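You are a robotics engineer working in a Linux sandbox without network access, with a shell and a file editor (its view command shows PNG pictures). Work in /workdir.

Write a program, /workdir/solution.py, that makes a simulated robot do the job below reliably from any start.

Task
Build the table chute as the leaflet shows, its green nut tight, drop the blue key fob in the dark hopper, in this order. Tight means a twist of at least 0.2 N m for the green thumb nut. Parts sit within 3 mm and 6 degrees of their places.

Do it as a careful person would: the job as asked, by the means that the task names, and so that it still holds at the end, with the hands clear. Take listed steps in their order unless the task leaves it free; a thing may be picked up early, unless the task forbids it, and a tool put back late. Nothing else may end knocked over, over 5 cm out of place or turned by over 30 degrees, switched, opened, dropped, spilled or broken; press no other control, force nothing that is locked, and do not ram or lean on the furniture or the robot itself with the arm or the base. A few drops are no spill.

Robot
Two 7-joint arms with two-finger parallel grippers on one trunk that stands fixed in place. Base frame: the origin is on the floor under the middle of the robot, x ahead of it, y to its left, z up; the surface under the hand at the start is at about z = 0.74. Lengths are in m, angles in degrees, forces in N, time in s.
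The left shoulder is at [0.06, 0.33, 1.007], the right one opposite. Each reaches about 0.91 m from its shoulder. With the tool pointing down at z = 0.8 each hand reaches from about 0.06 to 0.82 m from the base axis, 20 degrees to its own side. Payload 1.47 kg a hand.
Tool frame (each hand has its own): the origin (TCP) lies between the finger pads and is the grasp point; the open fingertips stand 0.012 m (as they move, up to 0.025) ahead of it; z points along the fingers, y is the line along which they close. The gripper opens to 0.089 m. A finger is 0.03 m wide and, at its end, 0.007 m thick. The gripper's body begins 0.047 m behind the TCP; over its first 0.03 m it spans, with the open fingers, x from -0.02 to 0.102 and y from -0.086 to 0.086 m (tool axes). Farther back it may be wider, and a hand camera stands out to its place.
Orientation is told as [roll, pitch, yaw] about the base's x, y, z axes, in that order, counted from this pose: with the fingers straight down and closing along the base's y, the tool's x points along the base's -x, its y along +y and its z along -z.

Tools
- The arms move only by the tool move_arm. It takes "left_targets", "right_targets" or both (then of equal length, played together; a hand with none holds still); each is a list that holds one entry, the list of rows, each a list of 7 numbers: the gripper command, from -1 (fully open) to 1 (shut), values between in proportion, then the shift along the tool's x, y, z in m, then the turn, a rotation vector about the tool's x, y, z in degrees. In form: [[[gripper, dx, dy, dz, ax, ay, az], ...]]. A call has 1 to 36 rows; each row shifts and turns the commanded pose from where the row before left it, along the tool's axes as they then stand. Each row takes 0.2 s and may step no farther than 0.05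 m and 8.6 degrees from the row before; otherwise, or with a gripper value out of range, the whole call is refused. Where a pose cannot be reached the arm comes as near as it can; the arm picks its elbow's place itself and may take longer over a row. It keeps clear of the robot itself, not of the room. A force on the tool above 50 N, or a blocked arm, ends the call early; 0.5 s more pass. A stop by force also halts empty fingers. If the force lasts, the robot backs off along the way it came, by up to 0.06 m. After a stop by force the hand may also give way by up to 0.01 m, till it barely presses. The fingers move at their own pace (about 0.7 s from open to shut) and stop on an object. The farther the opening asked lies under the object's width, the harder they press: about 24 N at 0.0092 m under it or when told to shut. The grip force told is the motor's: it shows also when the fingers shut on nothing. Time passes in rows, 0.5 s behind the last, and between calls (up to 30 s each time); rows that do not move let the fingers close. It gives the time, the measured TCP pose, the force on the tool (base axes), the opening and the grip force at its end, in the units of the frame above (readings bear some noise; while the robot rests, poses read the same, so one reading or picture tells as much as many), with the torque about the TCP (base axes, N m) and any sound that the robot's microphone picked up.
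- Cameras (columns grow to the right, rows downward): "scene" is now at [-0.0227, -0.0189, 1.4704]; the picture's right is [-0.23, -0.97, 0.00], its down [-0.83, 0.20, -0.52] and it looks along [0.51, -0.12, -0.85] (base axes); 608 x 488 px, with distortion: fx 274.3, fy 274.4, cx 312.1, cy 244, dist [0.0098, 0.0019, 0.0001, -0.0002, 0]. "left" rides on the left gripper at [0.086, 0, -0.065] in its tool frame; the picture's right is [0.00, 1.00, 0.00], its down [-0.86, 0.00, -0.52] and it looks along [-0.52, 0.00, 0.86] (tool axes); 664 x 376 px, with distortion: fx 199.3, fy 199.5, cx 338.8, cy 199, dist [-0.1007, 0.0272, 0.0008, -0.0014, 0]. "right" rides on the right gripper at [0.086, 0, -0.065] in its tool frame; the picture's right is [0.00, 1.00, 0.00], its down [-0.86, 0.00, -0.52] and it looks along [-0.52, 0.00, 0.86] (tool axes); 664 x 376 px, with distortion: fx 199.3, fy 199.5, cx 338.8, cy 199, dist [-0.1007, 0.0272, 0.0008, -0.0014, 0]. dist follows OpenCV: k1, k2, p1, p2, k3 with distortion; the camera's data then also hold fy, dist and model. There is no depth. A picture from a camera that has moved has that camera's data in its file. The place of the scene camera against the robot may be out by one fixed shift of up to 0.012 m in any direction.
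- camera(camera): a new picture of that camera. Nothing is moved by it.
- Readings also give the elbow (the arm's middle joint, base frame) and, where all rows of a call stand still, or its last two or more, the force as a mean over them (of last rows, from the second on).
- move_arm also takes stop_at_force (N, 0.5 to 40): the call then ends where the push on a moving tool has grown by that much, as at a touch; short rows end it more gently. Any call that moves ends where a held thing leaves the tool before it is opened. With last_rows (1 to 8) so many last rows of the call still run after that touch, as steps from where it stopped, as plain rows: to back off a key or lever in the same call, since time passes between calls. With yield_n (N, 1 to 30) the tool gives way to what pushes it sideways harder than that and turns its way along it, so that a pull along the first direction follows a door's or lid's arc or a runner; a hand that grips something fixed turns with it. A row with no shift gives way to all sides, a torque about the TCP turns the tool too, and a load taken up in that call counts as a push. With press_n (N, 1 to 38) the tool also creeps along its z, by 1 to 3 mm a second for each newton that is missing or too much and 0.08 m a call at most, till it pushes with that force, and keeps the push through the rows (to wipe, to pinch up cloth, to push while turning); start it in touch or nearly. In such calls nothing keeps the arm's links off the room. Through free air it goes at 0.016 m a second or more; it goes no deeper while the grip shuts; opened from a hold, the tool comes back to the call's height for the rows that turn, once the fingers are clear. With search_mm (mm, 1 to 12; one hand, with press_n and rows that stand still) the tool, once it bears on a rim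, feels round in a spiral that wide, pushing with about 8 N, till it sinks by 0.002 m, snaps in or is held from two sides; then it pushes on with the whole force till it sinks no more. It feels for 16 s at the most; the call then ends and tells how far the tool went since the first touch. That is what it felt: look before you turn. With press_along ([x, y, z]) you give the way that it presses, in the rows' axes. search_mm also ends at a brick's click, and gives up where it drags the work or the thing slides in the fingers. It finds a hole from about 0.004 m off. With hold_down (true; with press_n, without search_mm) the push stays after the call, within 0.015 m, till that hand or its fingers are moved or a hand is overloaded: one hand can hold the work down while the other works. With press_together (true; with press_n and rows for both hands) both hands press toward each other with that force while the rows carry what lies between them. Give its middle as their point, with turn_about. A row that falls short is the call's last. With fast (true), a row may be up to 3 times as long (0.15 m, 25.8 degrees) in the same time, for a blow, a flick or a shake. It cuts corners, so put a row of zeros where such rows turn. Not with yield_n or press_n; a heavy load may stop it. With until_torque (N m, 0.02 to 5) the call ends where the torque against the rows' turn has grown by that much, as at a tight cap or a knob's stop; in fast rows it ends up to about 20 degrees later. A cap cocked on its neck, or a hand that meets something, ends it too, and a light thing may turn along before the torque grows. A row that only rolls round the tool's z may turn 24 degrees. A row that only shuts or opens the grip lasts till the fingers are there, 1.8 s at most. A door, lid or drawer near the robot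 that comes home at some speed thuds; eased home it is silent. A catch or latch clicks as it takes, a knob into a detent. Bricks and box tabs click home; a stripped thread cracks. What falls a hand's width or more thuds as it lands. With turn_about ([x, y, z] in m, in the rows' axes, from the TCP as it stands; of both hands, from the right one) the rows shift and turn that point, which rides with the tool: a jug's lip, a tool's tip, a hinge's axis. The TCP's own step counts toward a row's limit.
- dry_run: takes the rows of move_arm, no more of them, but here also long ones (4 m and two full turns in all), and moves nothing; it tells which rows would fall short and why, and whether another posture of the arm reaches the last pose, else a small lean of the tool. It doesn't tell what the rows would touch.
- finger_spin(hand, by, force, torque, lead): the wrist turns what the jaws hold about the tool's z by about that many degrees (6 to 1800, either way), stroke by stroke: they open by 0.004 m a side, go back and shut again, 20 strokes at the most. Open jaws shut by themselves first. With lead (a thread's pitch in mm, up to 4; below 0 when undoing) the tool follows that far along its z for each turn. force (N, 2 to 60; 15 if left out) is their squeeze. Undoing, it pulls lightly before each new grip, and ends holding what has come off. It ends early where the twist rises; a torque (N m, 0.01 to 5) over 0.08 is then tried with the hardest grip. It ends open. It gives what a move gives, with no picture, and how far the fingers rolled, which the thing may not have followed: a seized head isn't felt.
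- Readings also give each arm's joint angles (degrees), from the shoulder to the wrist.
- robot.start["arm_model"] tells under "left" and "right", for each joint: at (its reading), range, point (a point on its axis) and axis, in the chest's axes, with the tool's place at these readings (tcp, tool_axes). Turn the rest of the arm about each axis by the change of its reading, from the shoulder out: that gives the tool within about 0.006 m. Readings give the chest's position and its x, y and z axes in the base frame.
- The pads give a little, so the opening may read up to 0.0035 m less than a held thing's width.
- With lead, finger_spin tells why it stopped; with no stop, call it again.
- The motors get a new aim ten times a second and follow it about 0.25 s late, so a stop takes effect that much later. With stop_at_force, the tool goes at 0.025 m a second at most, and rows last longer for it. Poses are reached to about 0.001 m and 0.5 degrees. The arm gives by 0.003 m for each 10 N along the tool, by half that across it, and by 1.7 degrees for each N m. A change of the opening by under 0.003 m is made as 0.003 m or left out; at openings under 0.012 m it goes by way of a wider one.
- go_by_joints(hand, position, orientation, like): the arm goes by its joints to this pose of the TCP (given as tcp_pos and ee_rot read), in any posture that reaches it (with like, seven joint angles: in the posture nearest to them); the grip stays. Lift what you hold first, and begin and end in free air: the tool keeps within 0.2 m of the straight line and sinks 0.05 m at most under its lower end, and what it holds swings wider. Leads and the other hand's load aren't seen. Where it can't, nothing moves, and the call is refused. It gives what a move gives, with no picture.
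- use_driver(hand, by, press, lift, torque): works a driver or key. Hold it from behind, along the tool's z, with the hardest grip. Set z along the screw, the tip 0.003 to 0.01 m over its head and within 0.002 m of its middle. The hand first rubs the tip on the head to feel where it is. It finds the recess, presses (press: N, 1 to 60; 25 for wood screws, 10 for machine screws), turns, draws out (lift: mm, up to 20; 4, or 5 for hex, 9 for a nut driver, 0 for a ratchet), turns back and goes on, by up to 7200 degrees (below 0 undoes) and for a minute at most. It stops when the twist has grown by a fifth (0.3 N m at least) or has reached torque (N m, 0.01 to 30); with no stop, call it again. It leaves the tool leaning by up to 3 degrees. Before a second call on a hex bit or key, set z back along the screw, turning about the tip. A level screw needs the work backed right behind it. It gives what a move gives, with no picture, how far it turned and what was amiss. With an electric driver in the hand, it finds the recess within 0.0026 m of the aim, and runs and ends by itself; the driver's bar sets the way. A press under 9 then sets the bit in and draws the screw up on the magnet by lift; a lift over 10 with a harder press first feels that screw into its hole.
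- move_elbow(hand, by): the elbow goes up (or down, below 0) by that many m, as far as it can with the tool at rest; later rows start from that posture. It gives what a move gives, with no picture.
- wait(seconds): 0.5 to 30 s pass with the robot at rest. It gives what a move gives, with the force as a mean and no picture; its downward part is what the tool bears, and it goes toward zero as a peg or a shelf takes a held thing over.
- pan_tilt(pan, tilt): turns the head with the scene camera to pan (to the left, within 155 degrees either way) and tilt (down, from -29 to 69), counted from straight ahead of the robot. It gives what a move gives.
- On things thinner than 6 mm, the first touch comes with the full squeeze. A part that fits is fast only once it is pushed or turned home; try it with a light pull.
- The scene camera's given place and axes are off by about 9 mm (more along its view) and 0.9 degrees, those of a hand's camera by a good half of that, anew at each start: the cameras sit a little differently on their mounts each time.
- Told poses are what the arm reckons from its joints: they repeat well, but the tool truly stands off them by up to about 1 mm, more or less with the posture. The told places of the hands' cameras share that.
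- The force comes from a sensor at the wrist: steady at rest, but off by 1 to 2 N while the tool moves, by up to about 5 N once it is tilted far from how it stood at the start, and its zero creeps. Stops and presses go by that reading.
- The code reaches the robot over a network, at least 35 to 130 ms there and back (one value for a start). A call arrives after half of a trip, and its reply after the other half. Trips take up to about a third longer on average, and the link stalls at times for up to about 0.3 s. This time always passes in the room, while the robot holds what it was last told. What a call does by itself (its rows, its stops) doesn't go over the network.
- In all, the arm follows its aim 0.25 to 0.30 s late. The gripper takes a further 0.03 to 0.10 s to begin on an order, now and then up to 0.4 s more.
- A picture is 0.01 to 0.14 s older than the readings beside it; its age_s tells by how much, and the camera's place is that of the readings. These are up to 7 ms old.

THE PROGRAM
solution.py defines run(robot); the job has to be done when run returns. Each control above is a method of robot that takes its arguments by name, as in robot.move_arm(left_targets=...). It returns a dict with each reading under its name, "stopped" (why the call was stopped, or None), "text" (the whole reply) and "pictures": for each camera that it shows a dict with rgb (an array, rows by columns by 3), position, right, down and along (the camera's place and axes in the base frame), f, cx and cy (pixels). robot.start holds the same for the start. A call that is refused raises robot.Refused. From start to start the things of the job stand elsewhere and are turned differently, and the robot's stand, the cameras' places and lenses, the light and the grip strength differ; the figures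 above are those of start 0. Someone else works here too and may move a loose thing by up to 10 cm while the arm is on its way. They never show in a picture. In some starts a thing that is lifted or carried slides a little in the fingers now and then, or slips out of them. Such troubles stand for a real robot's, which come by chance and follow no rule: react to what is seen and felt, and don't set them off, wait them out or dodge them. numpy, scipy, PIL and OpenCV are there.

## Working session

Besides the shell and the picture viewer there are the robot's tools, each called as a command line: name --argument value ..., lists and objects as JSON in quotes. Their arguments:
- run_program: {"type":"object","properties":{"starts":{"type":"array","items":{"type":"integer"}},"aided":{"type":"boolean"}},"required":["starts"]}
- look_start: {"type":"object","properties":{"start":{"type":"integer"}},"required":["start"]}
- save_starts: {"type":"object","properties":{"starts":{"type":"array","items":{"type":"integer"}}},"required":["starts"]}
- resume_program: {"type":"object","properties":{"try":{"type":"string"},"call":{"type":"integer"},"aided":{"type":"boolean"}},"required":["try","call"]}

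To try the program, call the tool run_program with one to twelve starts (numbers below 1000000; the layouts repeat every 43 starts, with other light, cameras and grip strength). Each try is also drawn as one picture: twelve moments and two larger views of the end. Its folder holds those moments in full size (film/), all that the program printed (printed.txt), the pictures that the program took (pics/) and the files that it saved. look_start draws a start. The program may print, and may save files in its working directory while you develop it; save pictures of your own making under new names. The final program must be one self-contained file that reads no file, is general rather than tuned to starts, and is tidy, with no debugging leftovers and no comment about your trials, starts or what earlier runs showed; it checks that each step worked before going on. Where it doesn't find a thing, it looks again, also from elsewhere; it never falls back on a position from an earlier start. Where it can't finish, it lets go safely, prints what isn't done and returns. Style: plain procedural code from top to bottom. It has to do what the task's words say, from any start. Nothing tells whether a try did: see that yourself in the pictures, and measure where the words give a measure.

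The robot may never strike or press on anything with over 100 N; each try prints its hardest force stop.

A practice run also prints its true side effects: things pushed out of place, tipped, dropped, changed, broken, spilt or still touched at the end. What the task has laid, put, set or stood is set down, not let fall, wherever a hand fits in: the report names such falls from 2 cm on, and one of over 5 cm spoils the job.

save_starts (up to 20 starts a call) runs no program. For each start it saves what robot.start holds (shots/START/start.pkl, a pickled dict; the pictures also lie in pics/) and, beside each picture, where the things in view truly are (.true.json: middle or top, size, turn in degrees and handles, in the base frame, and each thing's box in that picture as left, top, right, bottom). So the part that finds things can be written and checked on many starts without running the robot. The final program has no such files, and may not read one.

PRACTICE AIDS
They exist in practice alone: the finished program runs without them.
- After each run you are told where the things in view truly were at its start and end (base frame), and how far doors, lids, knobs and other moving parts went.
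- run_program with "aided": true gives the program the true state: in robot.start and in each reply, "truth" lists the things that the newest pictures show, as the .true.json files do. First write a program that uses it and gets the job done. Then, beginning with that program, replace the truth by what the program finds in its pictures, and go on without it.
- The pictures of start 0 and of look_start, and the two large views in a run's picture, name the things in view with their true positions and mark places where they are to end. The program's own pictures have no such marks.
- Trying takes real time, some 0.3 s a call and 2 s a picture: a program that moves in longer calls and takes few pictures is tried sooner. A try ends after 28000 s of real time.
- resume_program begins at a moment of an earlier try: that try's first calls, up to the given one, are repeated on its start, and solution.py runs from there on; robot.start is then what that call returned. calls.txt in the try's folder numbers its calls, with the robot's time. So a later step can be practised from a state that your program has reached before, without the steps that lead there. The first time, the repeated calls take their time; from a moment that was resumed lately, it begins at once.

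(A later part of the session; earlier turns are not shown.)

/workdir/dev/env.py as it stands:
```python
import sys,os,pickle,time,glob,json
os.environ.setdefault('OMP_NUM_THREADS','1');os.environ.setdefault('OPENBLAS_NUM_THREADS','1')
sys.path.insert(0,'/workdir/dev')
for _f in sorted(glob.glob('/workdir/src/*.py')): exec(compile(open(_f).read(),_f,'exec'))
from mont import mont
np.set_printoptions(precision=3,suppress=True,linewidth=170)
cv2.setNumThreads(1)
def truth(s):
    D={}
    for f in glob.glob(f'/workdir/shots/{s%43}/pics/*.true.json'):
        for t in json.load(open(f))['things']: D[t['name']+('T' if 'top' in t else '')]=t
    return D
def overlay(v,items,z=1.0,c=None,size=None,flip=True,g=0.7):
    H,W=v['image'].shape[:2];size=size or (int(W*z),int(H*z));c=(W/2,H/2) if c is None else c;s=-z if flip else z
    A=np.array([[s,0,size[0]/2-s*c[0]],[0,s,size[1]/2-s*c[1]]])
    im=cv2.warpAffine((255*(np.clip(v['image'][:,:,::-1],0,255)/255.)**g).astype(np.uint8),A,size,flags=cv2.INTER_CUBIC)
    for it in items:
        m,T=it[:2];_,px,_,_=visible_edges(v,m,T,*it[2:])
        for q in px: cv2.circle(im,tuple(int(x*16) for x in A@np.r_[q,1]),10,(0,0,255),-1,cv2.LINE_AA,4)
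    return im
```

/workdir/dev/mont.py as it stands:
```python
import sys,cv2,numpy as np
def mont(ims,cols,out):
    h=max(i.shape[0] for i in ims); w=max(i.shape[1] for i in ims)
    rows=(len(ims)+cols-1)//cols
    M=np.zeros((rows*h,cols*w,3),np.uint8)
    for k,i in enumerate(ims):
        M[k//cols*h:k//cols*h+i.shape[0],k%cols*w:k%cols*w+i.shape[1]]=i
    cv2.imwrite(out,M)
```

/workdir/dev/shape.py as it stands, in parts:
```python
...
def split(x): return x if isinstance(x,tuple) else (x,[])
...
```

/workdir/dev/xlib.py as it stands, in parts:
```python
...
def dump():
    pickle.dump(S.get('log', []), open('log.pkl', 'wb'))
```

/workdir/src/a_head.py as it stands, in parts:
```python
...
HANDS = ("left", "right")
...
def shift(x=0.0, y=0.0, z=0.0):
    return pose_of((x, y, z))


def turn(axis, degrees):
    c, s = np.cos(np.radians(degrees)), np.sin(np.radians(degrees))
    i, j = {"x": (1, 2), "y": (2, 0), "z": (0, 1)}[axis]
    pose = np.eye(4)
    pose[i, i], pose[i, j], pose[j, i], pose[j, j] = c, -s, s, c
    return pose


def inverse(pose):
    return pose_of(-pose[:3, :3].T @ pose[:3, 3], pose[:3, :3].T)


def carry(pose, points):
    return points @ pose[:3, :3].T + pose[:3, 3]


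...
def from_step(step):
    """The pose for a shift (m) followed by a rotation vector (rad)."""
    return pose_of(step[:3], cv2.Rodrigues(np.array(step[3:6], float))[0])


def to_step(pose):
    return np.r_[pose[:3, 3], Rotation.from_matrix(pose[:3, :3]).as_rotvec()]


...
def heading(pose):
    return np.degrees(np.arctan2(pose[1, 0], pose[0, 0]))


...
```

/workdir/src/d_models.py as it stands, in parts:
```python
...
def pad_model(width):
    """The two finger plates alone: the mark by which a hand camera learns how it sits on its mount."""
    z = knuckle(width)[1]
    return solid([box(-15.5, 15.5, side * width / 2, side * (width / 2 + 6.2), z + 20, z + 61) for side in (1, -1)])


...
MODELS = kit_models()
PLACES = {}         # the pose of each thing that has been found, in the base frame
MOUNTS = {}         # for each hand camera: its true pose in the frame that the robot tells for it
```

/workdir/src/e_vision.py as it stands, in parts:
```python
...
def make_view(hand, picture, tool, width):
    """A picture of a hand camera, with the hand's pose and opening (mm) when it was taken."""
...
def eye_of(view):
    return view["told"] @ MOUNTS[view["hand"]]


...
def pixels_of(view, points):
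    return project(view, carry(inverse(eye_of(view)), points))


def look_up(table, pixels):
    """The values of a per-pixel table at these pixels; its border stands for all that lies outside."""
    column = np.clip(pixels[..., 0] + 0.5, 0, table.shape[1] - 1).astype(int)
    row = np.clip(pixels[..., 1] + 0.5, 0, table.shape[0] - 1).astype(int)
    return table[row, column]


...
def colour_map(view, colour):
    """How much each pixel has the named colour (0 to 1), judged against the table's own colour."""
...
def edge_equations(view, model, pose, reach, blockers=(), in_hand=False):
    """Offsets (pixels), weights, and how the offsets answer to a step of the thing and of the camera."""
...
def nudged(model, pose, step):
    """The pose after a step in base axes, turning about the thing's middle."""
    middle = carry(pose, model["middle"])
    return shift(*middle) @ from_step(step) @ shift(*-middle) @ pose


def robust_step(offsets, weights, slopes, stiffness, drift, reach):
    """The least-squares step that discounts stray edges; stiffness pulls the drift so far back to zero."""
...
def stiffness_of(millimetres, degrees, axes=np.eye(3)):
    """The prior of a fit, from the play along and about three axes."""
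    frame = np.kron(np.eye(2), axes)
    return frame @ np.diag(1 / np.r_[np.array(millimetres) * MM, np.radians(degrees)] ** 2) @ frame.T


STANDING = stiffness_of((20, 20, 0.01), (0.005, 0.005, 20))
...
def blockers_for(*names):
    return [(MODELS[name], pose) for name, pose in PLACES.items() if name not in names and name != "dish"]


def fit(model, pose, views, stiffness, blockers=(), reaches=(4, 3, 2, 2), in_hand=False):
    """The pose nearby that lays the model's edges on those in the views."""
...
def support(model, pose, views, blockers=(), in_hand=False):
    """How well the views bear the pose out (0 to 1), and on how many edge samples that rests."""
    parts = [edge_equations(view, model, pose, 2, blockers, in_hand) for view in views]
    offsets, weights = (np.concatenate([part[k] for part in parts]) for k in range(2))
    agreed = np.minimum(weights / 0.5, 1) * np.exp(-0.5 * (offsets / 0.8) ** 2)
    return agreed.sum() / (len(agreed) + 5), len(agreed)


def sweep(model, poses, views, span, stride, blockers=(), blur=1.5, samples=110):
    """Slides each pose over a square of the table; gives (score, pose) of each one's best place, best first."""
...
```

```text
left 2 True 14.7 moved 0.02 [  8.  44.   4.  34.  -3. 102.  16.] [ 1.  1. -3. -1.  2.  1. -1.] [ 0.6  0.6 -0.1]
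left 3 True 17.0 moved 0.00 [ 6. 14. -4. 80.  1. 85. 92.] [ 3. -0. -3.  0.  1. -0. -0.] [-0.2 -0.1  0.1]
park True 22.2 [ -36.6  -32.2   -6.5  119.2   -3.5   92.7 -132. ]
right 0 True 24.4 moved 0.00 [  -7.   -3.   20.  102.    1.   81. -152.] [ 2.  0. -2.  0. -0. -0.  0.] [ 0.  -0.5 -0.5]
right 1 True 27.8 moved 0.00 [ 18.  26.  -0.  64.   0.  90. -62.] [-3. -0.  4.  1. -1. -0.  1.] [-0.1 -0.1  0. ]
right 2 True 30.1 moved 0.02 [ 6. 40.  1. 41. -1. 99. 12.] [ 0. -0. -1.  1.  1. -0. -0.] [-0.3 -0.5 -0.4]
right 3 True 32.5 moved 0.00 [ 1. 14. -3. 80.  1. 85. 88.] [ 3.  0. -3. -0.  1.  0. -0.] [-0.3 -0.2 -0.3]
[0, 0, 0] [-0.1 -0.4 -0.2  0.   0.  -0.1] 33.3
[0, 0, 0] [-0.1 -0.3 -0.2  0.   0.  -0.1] 34.1
[0.0005, 0, 0] [ 0.9 -0.5 -0.3  0.   0.  -0.1] 34.9
[0.0005, 0, 0] [ 0.8 -0.4 -0.3  0.   0.  -0.1] 35.7
[0, 0.001, 0] [ 0.6  0.7  0.   0.   0.  -0.1] 36.5
[0, 0.001, 0] [ 0.7   1.8  -0.29  0.1   0.   -0.1 ] 37.3
[-0.001, -0.002, 0] [-0.2 -0.3 -0.3  0.   0.  -0.1] 38.1
[0, 0, -0.04] [ -1.03  -0.06 -39.6    0.     0.    -0.1 ] 39.7
[0, 0, 0.04] [-1.1 -0.2 -0.8  0.1  0.  -0.1] 40.5

start 32: the program ran to its end; ended at 36 s after 27 calls; force stops 0; side effects: none; picture: runs/007_start32/film.png
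truly, at the start (base frame, m): short pillar middle [0.634, 0.036, 0.781], turned -112.0 degrees; low slide section middle [0.562, 0.188, 0.774], turned -58.0 degrees; medium pillar middle [0.779, 0.324, 0.797], turned -58.0 degrees; medium slide section middle [0.494, 0.329, 0.777], turned -89.0 degrees; tall pillar middle [0.748, 0.375, 0.818], turned -58.0 degrees; high-walled slide section middle [0.89, 0.151, 0.781], turned -134.0 degrees; dark hopper middle [0.661, -0.362, 0.762], turned -80.0 degrees; green sign middle [0.509, -0.343, 0.763], turned -88.0 degrees; orange dish guard middle [0.498, 0.047, 0.745], turned 152.0 degrees; green thumb nut middle [0.62, -0.515, 0.747], turned 4.0 degrees; blue key fob middle [0.505, -0.2, 0.755], turned -88.0 degrees; dark hopper top [0.633, -0.367, 0.754], turned -80.0 degrees
truly, at the end (base frame, m): short pillar middle [0.634, 0.036, 0.781], turned -112.0 degrees; low slide section middle [0.562, 0.188, 0.774], turned -58.0 degrees; medium pillar middle [0.779, 0.324, 0.797], turned -58.0 degrees; medium slide section middle [0.494, 0.329, 0.777], turned -89.0 degrees; tall pillar middle [0.748, 0.375, 0.818], turned -58.0 degrees; high-walled slide section middle [0.89, 0.151, 0.781], turned -134.0 degrees; dark hopper middle [0.661, -0.362, 0.762], turned -80.0 degrees; green sign middle [0.509, -0.343, 0.763], turned -88.0 degrees; orange dish guard middle [0.498, 0.047, 0.745], turned 152.0 degrees; green thumb nut middle [0.62, -0.515, 0.747], turned 4.0 degrees; blue key fob middle [0.505, -0.2, 0.755], turned -88.0 degrees; dark hopper top [0.633, -0.367, 0.754], turned -80.0 degrees; chute leaflet middle [0.896, -0.228, 0.873], turned -84.0 degrees; print board middle [0.507, -0.275, 0.751], turned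 -88.0 degrees; clear dish middle [0.64, -0.166, 0.772], turned -90.0 degrees
[ 0.63482832 -0.16978792  0.73999978]
park True 3.5 [ -37.   -32.3   -6.3  119.3   -3.3   92.8 -132.5]
left 0 True 5.5 moved 0.00 [  19.   17.    6.   78.   -2.   86. -140.] [ 1.  0. -1. -0.  0.  0. -0.] [ 0.3 -0.2  0. ]
left 1 True 8.1 moved 0.06 [ 24.  41.   0.  39.  -0. 100. -56.] [ 0. -0. -1.  1.  1. -0. -0.] [ 0.3  0.3 -0.4]
left 2 True 10.5 moved 0.10 [15. 40. -3. 41.  2. 99. 18.] [ 2. -0. -4.  0.  3. -0. -1.] [ 0.3 -0.4 -0.3]
left 3 True 13.0 moved 0.00 [  8.  32.   3.  54.  -1.  94. 100.] [ 1. -0. -2.  0.  1. -0. -0.] [ 0.4  0.2 -0.4]
park True 18.5 [ -36.   -32.3   -6.9  119.3   -3.7   92.9 -132. ]
right 0 True 20.1 moved 0.00 [  -7.    6.   12.   91.   -1.   83. -160.] [-1.  0.  2. -1. -0.  1.  0.] [-0.2  1.5 -0.2]
right 1 True 22.8 moved 0.00 [ 10.  40.   0.  41.  -0.  99. -70.] [-0.  1.  1. -1. -1.  1.  0.] [0.2 0.4 0.1]
right 2 True 25.2 moved 0.08 [ 0. 37.  1. 46. -1. 97.  6.] [ 1.  0. -3. -0.  2.  0. -0.] [-0.3 -0.2  0.2]
right 3 True 27.6 moved 0.00 [-9. 32.  2. 55. -1. 93. 82.] [ 1. -0. -2.  0.  1. -0. -0.] [-0.3  0.1 -0.3]
[0, 0, 0] [0.1 0.1 0.1 0.  0.  0.1] 28.6
[0, 0, 0] [0.1 0.1 0.2 0.  0.  0.1] 29.4
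[0.0005, 0, 0] [0.1 0.1 0.1 0.  0.  0.1] 30.2
[0.0005, 0, 0] [1.2 0.2 0.1 0.  0.  0.1] 31.1
[0, 0.001, 0] [1.1 0.1 0.2 0.  0.  0.1] 31.9
[0, 0.001, 0] [1.  1.2 0.  0.  0.  0.1] 32.7
[-0.001, -0.002, 0] [-0.1 -0.5 -0.3  0.   0.   0.1] 33.6
[0, 0, -0.04] [  0.1   0.  -39.5   0.    0.    0.1] 35.2
[0, 0, 0.04] [ 0.  -0.3 -1.2  0.1  0.1  0.1] 36.0

start 38: the program ran to its end; ended at 40 s after 27 calls; force stops 0; side effects: none; picture: runs/007_start38/film.png
truly, at the start (base frame, m): short pillar middle [0.486, 0.228, 0.773], turned -128.0 degrees; low slide section middle [0.546, 0.272, 0.774], turned -93.0 degrees; medium pillar middle [0.766, 0.346, 0.797], turned -102.0 degrees; medium slide section middle [0.659, 0.311, 0.777], turned -74.0 degrees; tall pillar middle [0.778, 0.405, 0.818], turned -102.0 degrees; high-walled slide section middle [0.435, 0.086, 0.781], turned -149.0 degrees; dark hopper middle [0.599, -0.334, 0.762], turned 97.0 degrees; green sign middle [0.444, -0.3, 0.763], turned -86.0 degrees; orange dish guard middle [0.635, 0.034, 0.753], turned 145.0 degrees; green thumb nut middle [0.757, -0.32, 0.747], turned 68.0 degrees; blue key fob middle [0.435, -0.158, 0.755], turned -86.0 degrees; dark hopper top [0.627, -0.331, 0.754], turned 97.0 degrees; print board middle [0.44, -0.232, 0.751], turned -86.0 degrees
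truly, at the end (base frame, m): short pillar middle [0.486, 0.228, 0.773], turned -128.0 degrees; low slide section middle [0.546, 0.272, 0.774], turned -93.0 degrees; medium pillar middle [0.766, 0.346, 0.797], turned -102.0 degrees; medium slide section middle [0.659, 0.311, 0.777], turned -74.0 degrees; tall pillar middle [0.778, 0.405, 0.818], turned -102.0 degrees; high-walled slide section middle [0.435, 0.086, 0.781], turned -149.0 degrees; dark hopper middle [0.599, -0.334, 0.762], turned 97.0 degrees; green sign middle [0.444, -0.3, 0.763], turned -86.0 degrees; orange dish guard middle [0.635, 0.034, 0.753], turned 145.0 degrees; green thumb nut middle [0.757, -0.32, 0.747], turned 68.0 degrees; blue key fob middle [0.435, -0.158, 0.755], turned -86.0 degrees; dark hopper top [0.627, -0.331, 0.754], turned 97.0 degrees; print board middle [0.44, -0.232, 0.751], turned -86.0 degrees; clear dish middle [0.59, -0.116, 0.772], turned -90.0 degrees
[ 0.59109527 -0.12165953  0.73999971]
park True 3.7 [ -36.8  -32.2   -6.5  119.2   -3.3   92.8 -132.2]
left 0 True 10.0 moved 0.00 [  20.    4.    1.   94.   -0.   82. -144.] [-12.   0.  12.  -0.  -1.   0.   1.] [-0.  -0.1  0.4]
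left 1 True 12.6 moved 0.00 [ 22.  40.   2.  42.  -2.  98. -56.] [-1. -0.  2.  0. -1. -0.  0.] [-0.4 -0.4  0.2]
left 2 True 14.9 moved 0.04 [ 13.  43.  -3.  35.   2. 101.  16.] [ 1.  0. -4.  0.  3. -0. -1.] [-0.1  0.5 -0.5]
left 3 True 17.4 moved 0.00 [ 2. 18.  4. 75. -1. 87. 96.] [ 1. -0. -2.  0.  1. -0. -1.] [-0.2 -0.  -0.1]
park True 22.8 [ -36.4  -32.3   -6.5  119.2   -3.6   92.7 -132. ]
right 0 True 25.2 moved 0.00 [  46.   -2.  -35.  100.   -1.   81. -154.] [-4.  0.  4. -0.  0.  0. -0.] [0.1 0.9 0. ]
right 1 True 27.8 moved 0.00 [ 13.  28.   4.  61.  -2.  91. -64.] [ 0.  0. -0.  0.  0. -0.  0.] [ 0.1  0.6 -0.2]
right 2 True 30.2 moved 0.04 [ 3. 36.  3. 48. -2. 96. 10.] [ 1.  0. -2. -1.  1.  0. -1.] [ 0.3 -0.8  0. ]
right 3 True 32.6 moved 0.00 [-5. 18.  1. 75. -0. 87. 86.] [ 1. -0. -2.  0.  1. -0. -0.] [-0.5 -0.1  0.1]
[0, 0, 0] [-0.1 -0.1  0.3 -0.1 -0.  -0.1] 33.6
[0, 0, 0] [-0.2 -0.1  0.2 -0.1 -0.  -0.1] 34.4
[0.0005, 0, 0] [ 0.9 -0.4  0.4 -0.1 -0.  -0.1] 35.2
[0.0005, 0, 0] [ 0.8 -0.4  0.4 -0.1 -0.  -0.1] 36.0
[0, 0.001, 0] [ 0.7  0.4  0.2  0.  -0.  -0.1] 36.8
[0, 0.001, 0] [ 1.1  1.7  0.2  0.  -0.  -0.1] 37.6
[-0.001, -0.002, 0] [-0.6  0.   0.6 -0.1 -0.  -0.1] 38.5
[0, 0, -0.04] [ -0.5    0.13 -40.2    0.1   -0.    -0.1 ] 39.4
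[0, 0, 0.04] [-0.3 -0.7  0.3 -0.1 -0.  -0.1] 40.4
```

```bash
cd /workdir; ls runs
```

```text
004_start4
005_start2
006_start34
007_start0
007_start11
007_start14
007_start17
007_start22
007_start23
007_start30
007_start32
007_start38
007_start4
007_start7
007_start9
```

```bash
cd /workdir; mkdir -p data; for d in runs/007_*; do cp $d/log.pkl data/survey_${d##*start}.pkl; done
cat > src/g_find.py <<'E'
# ---------------------------------------------------------------- finding the things

TABLE_Z = 0.74


def calibrate(views, names, reaches):
    """Fits the cameras' mounts and the places of some standing things to all the views together."""
    size = 12 + 6 * len(names)
    stiffness, drift = np.zeros((size, size)), np.zeros(size)
    for k in range(0, size, 6):
        stiffness[k:k + 6, k:k + 6] = stiffness_of((3, 3, 3), (0.4, 0.4, 0.4)) if k < 12 else STANDING
    drift[:12] = np.concatenate([to_step(MOUNTS[hand]) for hand in HANDS])
    for reach in reaches:
        parts = []
        for view in views:
            for k, name in enumerate(names):
                offsets, weights, thing, camera = edge_equations(view, MODELS[name], PLACES[name], reach,
                                                                 blockers_for(name))
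                slopes, first = np.zeros((len(offsets), size)), 6 * HANDS.index(view["hand"])
                slopes[:, first:first + 6], slopes[:, 12 + 6 * k:18 + 6 * k] = camera, thing
                parts.append((offsets, weights, slopes))
        step = robust_step(*(np.concatenate(column) for column in zip(*parts)), stiffness, drift, reach)
        drift += step
        for k, hand in enumerate(HANDS):
            MOUNTS[hand] = MOUNTS[hand] @ from_step(step[6 * k:6 * k + 6])
        for k, name in enumerate(names):
            PLACES[name] = nudged(MODELS[name], PLACES[name], step[12 + 6 * k:18 + 6 * k])


def find_plate(views):
    tiles = [shift(x, y, TABLE_Z) @ turn("z", yaw) for x in np.arange(0.3, 0.8, 0.12)
             for y in np.arange(-0.6, 0.3, 0.12) for yaw in (-5, 0, 5)]
    model = MODELS["plate"]
    best = sweep(model, tiles, views, 0.06, 0.008, blur=2.0)[0][1]
    best = sweep(model, [best @ turn("z", yaw) for yaw in range(-4, 5, 2)], views, 0.012, 0.003, blur=2.0)[0][1]
    PLACES["plate"] = fit(model, best, views, STANDING, reaches=(6, 4, 3))


E
cat > dev/t2.py <<'E'
exec(open('dev/env.py').read())
plates=pickle.load(open('dev/plates.pkl','rb'))
def load(s):
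    MOUNTS.update({h:np.eye(4) for h in HANDS});PLACES.clear()
    return [make_view(*l) for l in pickle.load(open(f'data/survey_{s}.pkl','rb'))]
SS=sorted(int(f.split('_')[1][:-4]) for f in glob.glob('data/survey_*'))
if __name__=='__main__' and len(sys.argv)>1:
  for s in SS:
    V=load(s);t=time.time()
    find_plate(V);t1=time.time()-t
    calibrate(V,['plate'],(6,5,4,3,2,2));T=PLACES['plate']
    print(s,'err',((T[:2,3]-plates[s%43])*1000).round(1),'yaw %.2f'%heading(T),[(to_step(MOUNTS[h])*[1e3,1e3,1e3,57.3,57.3,57.3]).round(1) for h in HANDS],'sup',np.round([support(MODELS['plate'],T,[v])[0] for v in V],1),'t %.1f %.1f'%(t1,time.time()-t))
    pickle.dump((dict(MOUNTS),T),open(f'data/cal_{s}.pkl','wb'))
E
python dev/t2.py 1; grep -h -o '{"name": "chute leaflet[^}]*}' shots/[0-3]/pics/*.true.json | head -3
```

```text
0 err [1.2 0.5] yaw -0.08 [array([ 7.7,  7.9, -8.2,  0.1, -0.4, -0.2]), array([ 2.5, -2.9, 14.1, -0.2,  0.4, -0.2])] sup [0.7 0.8 0.7 0.6 0.7 0.7 0.7 0.7 0.7 0.8] t 4.6 5.6
4 err [0.1 1.5] yaw -0.25 [array([-3.6,  8.6, -3.1, -0.3, -0. , -0.4]), array([-1.7,  2.4, -7.4, -0.2,  0.2, -0.1])] sup [0.7 0.7 0.8 0.6 0.7 0.7 0.7 0.7 0.7 0.7] t 4.4 5.2
7 err [-0.   0.4] yaw 0.02 [array([-6. ,  0.4, -6.1, -0.5, -0.2, -0.2]), array([ 5.2,  0.5, -5.1,  0. ,  0.6,  0. ])] sup [0.7 0.7 0.7 0.7 0.6 0.7 0.7 0.8 0.7 0.8] t 4.4 5.4
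9 err [0.8 1.1] yaw -0.23 [array([ 0.3,  7.8, -1.6,  0. , -0.2,  0. ]), array([-1.8, -3. ,  7.5, -0.1, -0.3, -0.5])] sup [0.7 0.7 0.8 0.6 0.7 0.7 0.7 0.7 0.7 0.8] t 4.6 5.4
11 err [0.  1.9] yaw -0.38 [array([-1.1,  2.6, -8.4, -0.3,  0.6,  0.1]), array([  3.6,   1.2, -19.2,   0.3,  -0.4,   0.7])] sup [0.8 0.6 0.8 0.7 0.7 0.8 0.6 0.6 0.7 0.7] t 4.6 5.5
14 err [-0.4  1.2] yaw -0.31 [array([ 1.4,  5.2, -9.2, -0.1,  0.1,  0.5]), array([ 4.2, -1.7,  9.7, -0.3,  0.3, -0.4])] sup [0.8 0.7 0.7 0.5 0.6 0.7 0.7 0.7 0.7 0.8] t 4.1 4.7
17 err [0.8 2. ] yaw -0.33 [array([ 0. ,  1.5,  4. ,  0.1,  0.1, -0.5]), array([-2.5, -5.5,  6. , -0. , -0.4,  0.8])] sup [0.7 0.7 0.7 0.6 0.7 0.8 0.7 0.6 0.6 0.7] t 4.1 4.9
22 err [0.5 0.4] yaw -0.36 [array([ 0. , -0.5, 14.6, -0.1,  0.3, -0.2]), array([ 2.1, -1.8,  2.9, -0.2, -0.3, -0. ])] sup [0.8 0.7 0.8 0.6 0.7 0.8 0.7 0.7 0.7 0.7] t 4.1 5.0
23 err [1.2 1.9] yaw -0.03 [array([-2.8,  5.2, -4.5,  0.1,  0.1, -0.6]), array([ 7.9, -2.6,  8.7, -0.2, -0.5, -0. ])] sup [0.7 0.6 0.7 0.6 0.6 0.6 0.6 0.7 0.6 0.6] t 4.1 4.9
30 err [-0.4  1.1] yaw -0.55 [array([  0.7,  -0. , -14. ,  -0.2,  -0. ,   0.2]), array([ 2.6,  3.7, -2.2, -0.9,  0.2,  0.1])] sup [0.7 0.7 0.7 0.6 0.7 0.7 0.5 0.7 0.6 0.7] t 4.3 5.2
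32 err [0.1 0.2] yaw -0.35 [array([ 4.2,  2.1,  2.9,  0.1, -0.1, -0.3]), array([-2.3,  0.7,  0.2, -0.5, -0.3, -0.4])] sup [0.8 0.7 0.8 0.7 0.7 0.8 0.7 0.7 0.6 0.7] t 4.2 4.9
38 err [-0.6  1.9] yaw -0.18 [array([  2.4,   3.3, -11.6,   0.1,   0.3,  -0.1]), array([ 3.9,  3. ,  2.7,  0.4,  0.3, -0.4])] sup [0.6 0.7 0.7 0.6 0.7 0.7 0.7 0.7 0.7 0.8] t 4.4 5.2
```

```bash
cd /workdir; cat > dev/t3.py <<'E'
exec(open('dev/t2.py').read().split('if __name__')[0])
ims=[]
for s,k in ((11,7),(22,3),(30,4),(0,8)):
    V=load(s);M,T=pickle.load(open(f'data/cal_{s}.pkl','rb'));MOUNTS.update(M);v=V[k]
    pm=pad_model(v['width'])
    P=fit(pm,v['tool'],[v],stiffness_of((20,20,20),(.001,.001,.001)),in_hand=True,reaches=(6,4,3,2,2))
    print(s,v['hand'],(to_step(inverse(v['tool'])@P)*1000)[:3].round(1))
    ims.append(overlay(v,[(MODELS['plate'],T),(pm,v['tool'],(),True)],1.4))
mont(ims,2,'view/a.png')
for s in SS:
    V=load(s);M,T=pickle.load(open(f'data/cal_{s}.pkl','rb'));MOUNTS.update(M);o=[]
    for h in HANDS:
        vs=[dict(v,told=inverse(v['tool'])@v['told']) for v in V if v['hand']==h];pm=pad_model(vs[0]['width'])
        P=fit(pm,np.eye(4),vs,stiffness_of((20,20,20),(.001,.001,.001)),in_hand=True,reaches=(8,6,4,3,2,2))
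        o+=[(P[:3,3]*1000).round(1),round(support(pm,P,vs,in_hand=True)[0],2)]
    print(s,o)
E
python dev/t3.py; python - <<'E'
import json,glob
for f in sorted(glob.glob('/workdir/shots/*/pics/*.true.json'))[:40]:
    for t in json.load(open(f))['things']:
        if 'leaf' in t['name']: print(t); raise SystemExit
E
```

```text
11 right [ 1.3  0.7 -4.7]
22 left [ 0.4 -0.4 -1.7]
30 left [ 0.9  0.5 -3.5]
0 right [ 2.7  0.7 -1.5]
0 [array([-0.3, -0.5, -3.6]), np.float64(0.37), array([ 1.9,  1.1, -1.7]), np.float64(0.38)]
4 [array([ 1.7,  0.4, -1.8]), np.float64(0.3), array([ 3.1,  0.6, -2.8]), np.float64(0.29)]
7 [array([ 1.6,  0.4, -2. ]), np.float64(0.31), array([ 2.1,  0. , -2.3]), np.float64(0.3)]
9 [array([ 0.6,  0.2, -2.2]), np.float64(0.31), array([ 2.4,  1.2, -0.6]), np.float64(0.26)]
11 [array([ 2.1,  0.3, -2.3]), np.float64(0.33), array([ 1.4,  1.3, -4.1]), np.float64(0.28)]
14 [array([ 1.6, -0.9, -4.8]), np.float64(0.25), array([ 3.4,  1.2, -1.9]), np.float64(0.26)]
17 [array([ 0.5,  1.1, -1.8]), np.float64(0.31), array([3.7, 0.5, 0.6]), np.float64(0.27)]
22 [array([-0.2, -0. , -1.5]), np.float64(0.32), array([ 2.5,  1.4, -1.4]), np.float64(0.26)]
23 [array([ 1.7,  2.2, -0.8]), np.float64(0.33), array([ 1.7,  1.7, -0.2]), np.float64(0.24)]
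30 [array([ 0.3,  0.6, -3.3]), np.float64(0.37), array([ 5.3,  0.8, -2.6]), np.float64(0.33)]
32 [array([ 0.4, -0.4, -1.5]), np.float64(0.31), array([ 3.3,  1.8, -3.2]), np.float64(0.28)]
38 [array([-0.2,  0.1, -3.4]), np.float64(0.36), array([ 3.2,  1. , -1.6]), np.float64(0.3)]
```

View /workdir/view/a.png

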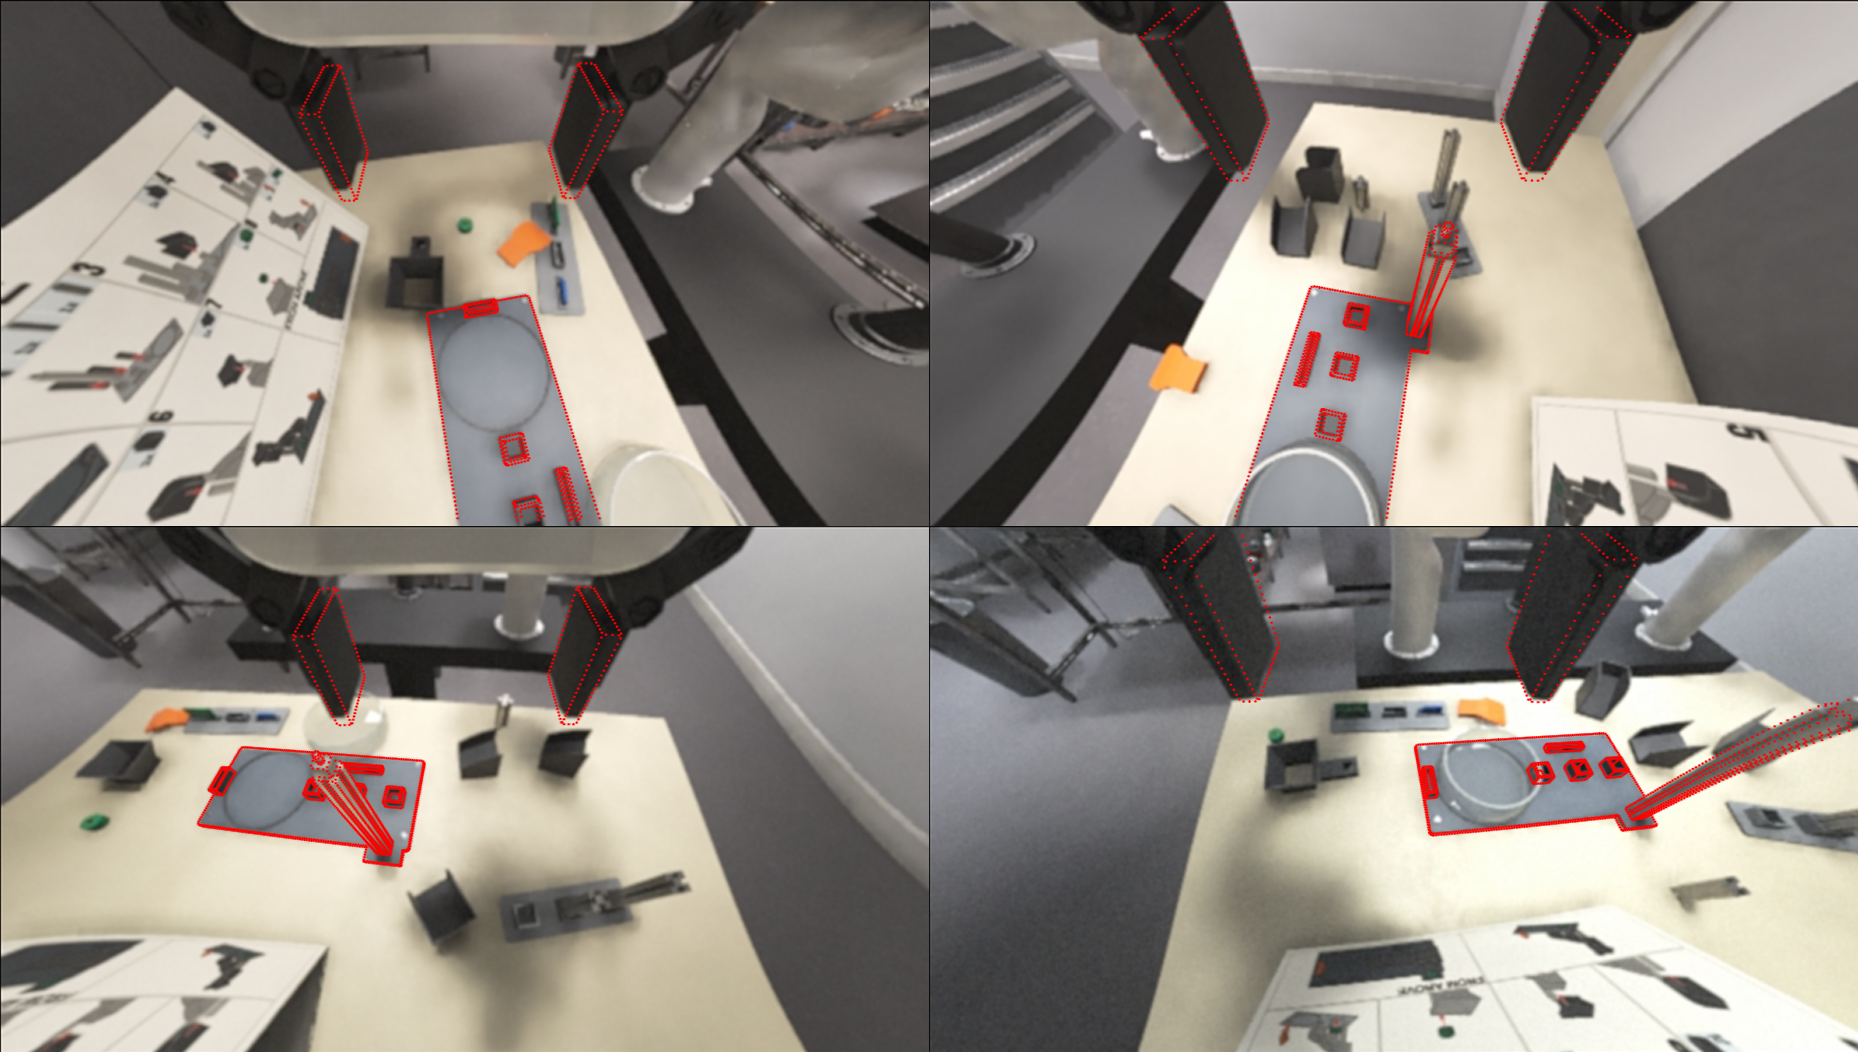

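```bash
cd /workdir; cat > dev/t4.py <<'E'
exec(open('dev/t2.py').read().split('if __name__')[0])
def vote(V,colour,h):
    g=np.mgrid[-0.25:0.35:0.004,-0.5:0.75:0.004,h:h+1];sh=g.shape[1:3]
    P=carry(PLACES['plate'],g.reshape(3,-1).T);num=0;den=0.3
    for v in V:
        px=pixels_of(v,P);w=look_up(v['clear'],px)*np.minimum(1,(0.5/np.linalg.norm(P-eye_of(v)[:3,3],axis=1))**3)
        num=num+w*look_up(colour_map(v,colour),px);den=den+w
    return (num/den).reshape(sh)[::-1,::-1]
ims=[]
for s in SS:
    V=load(s);M,T=pickle.load(open(f'data/cal_{s}.pkl','rb'));MOUNTS.update(M);PLACES['plate']=T
    a=np.dstack([vote(V,'blue',0.015),vote(V,'green',0.012),vote(V,'orange',0.01)])+vote(V,'dark',0.025)[...,None]*0.8
    b=np.dstack([vote(V,'grey',0.006),0*a[...,0],1-vote(V,'table',0.02)])
    ims+=[cv2.resize((np.clip(x,0,1)*255).astype(np.uint8),None,fx=1.5,fy=1.5) for x in (a,b)]
mont(ims,4,'view/a.png')
E
python dev/t4.py
```

```text
(no output)
```

View /workdir/view/a.png

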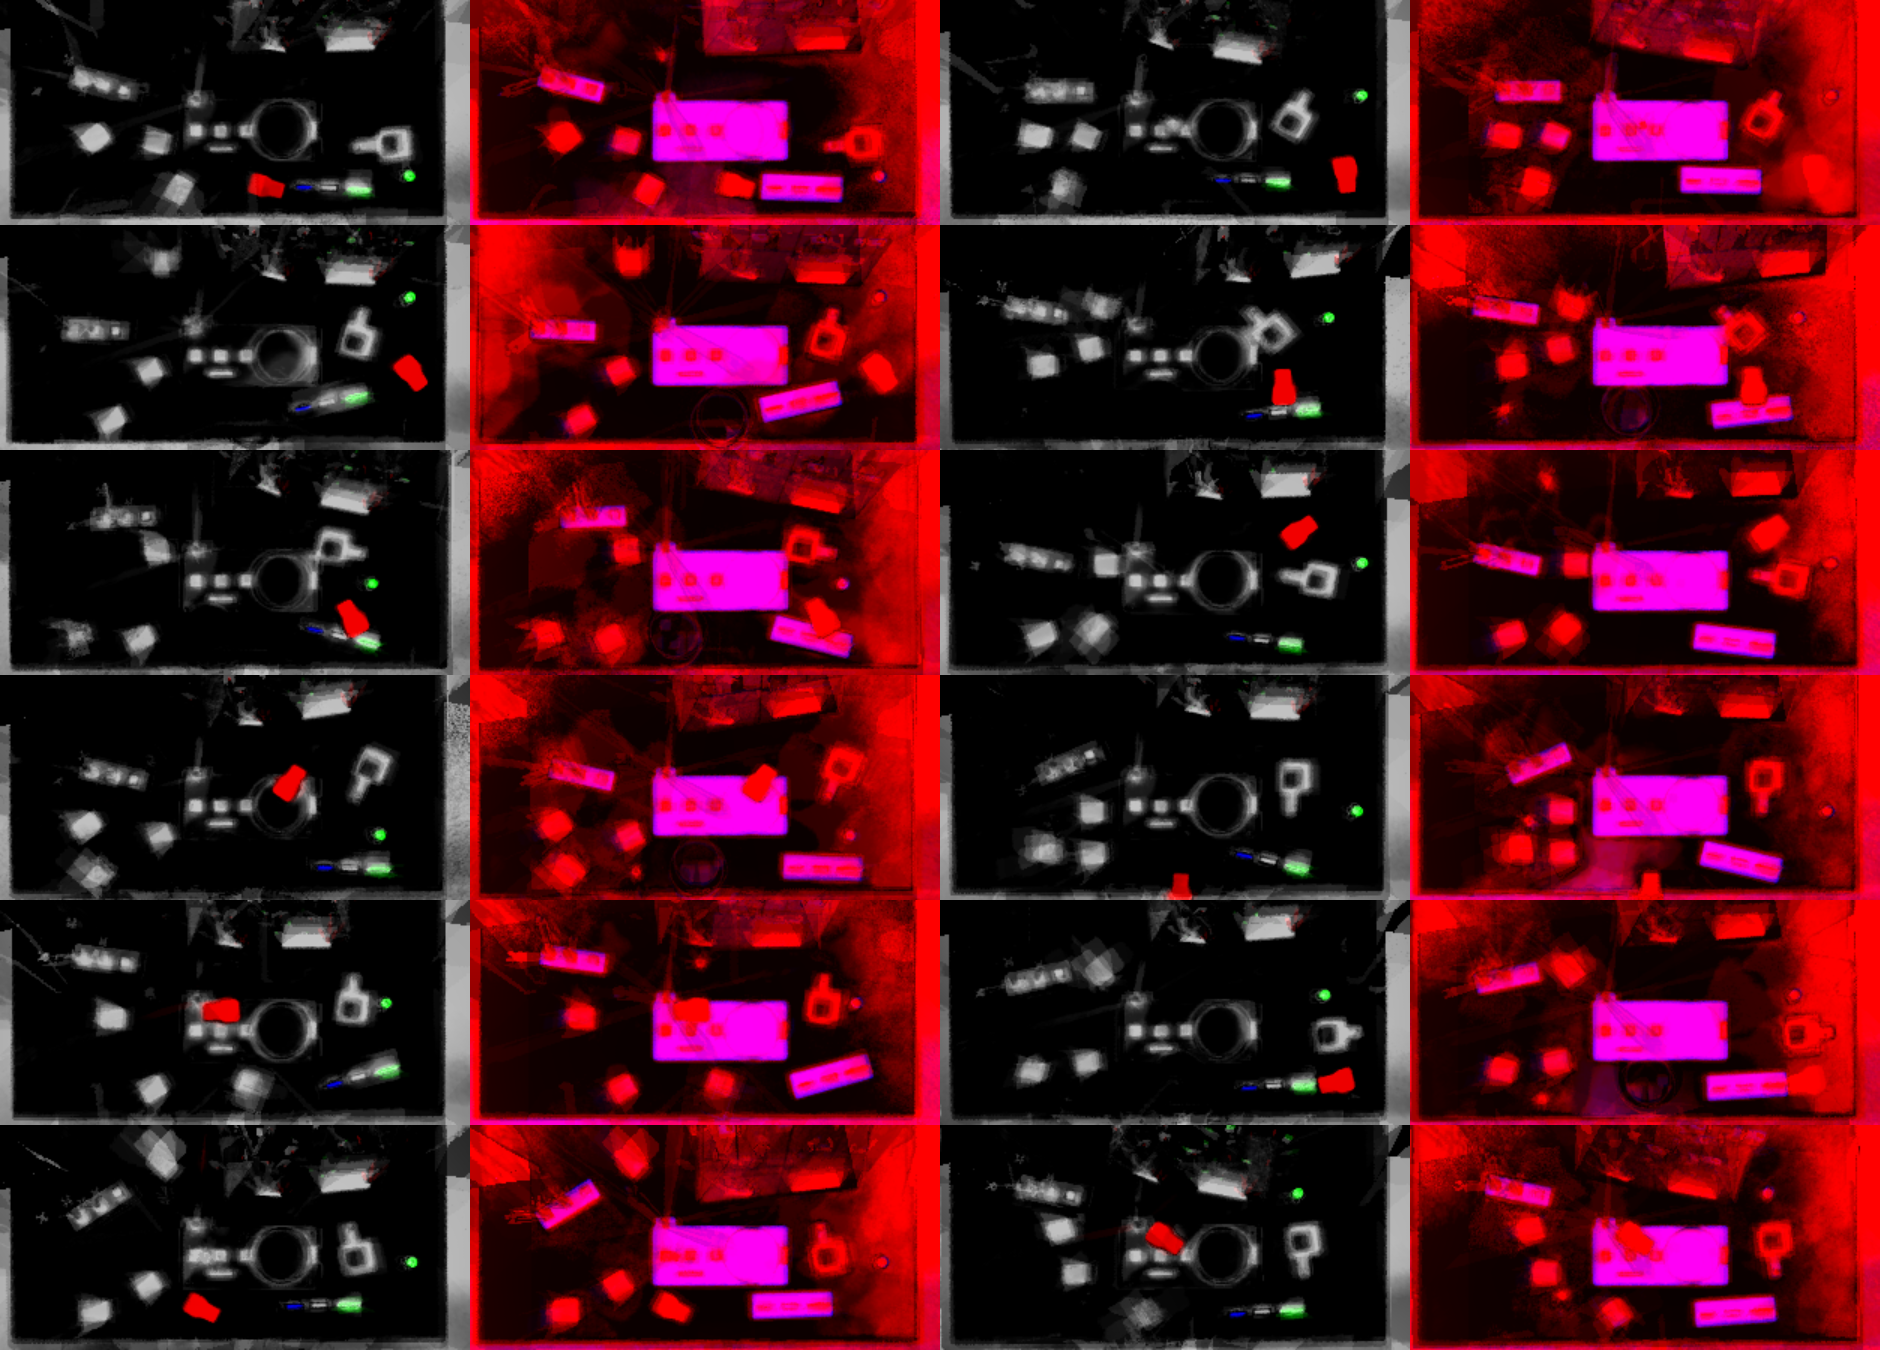

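```bash
cd /workdir; cat > dev/t5.py <<'E'
exec(open('dev/t2.py').read().split('if __name__')[0])
for s in range(43):
    t=truth(s).get('chute leaflet')
    if t: print(s,np.round(np.array(t['centre'])[:2]-plates[s],3),t['size'],t['yaw'],t['tilt'],t['foot_top_z'])
L={0:(.744,-.348,-88),4:(.735,-.124,-100),7:(.728,-.554,-93),9:(.935,-.357,-84),11:(.79,-.152,-102),14:(.953,-.133,-87),22:(.869,-.262,-92),30:(.92,-.139,-86),32:(.896,-.228,-84)}
ims=[]
for s,k in ((4,0),(4,5),(11,7),(11,8),(30,4),(30,9)):
    V=load(s);M,T=pickle.load(open(f'data/cal_{s}.pkl','rb'));MOUNTS.update(M)
    x,y,a=L[s];P=shift(x,y,0.74)@turn('z',a+90)
    ims.append(overlay(V[k],[(MODELS['leaflet'],P)],1.3))
mont(ims,2,'view/a.png')
E
python dev/t5.py
```

```text
4 [0.295 0.042] [0.42, 0.193, 0.265] -100.0 0 [0.74, 1.005]
```

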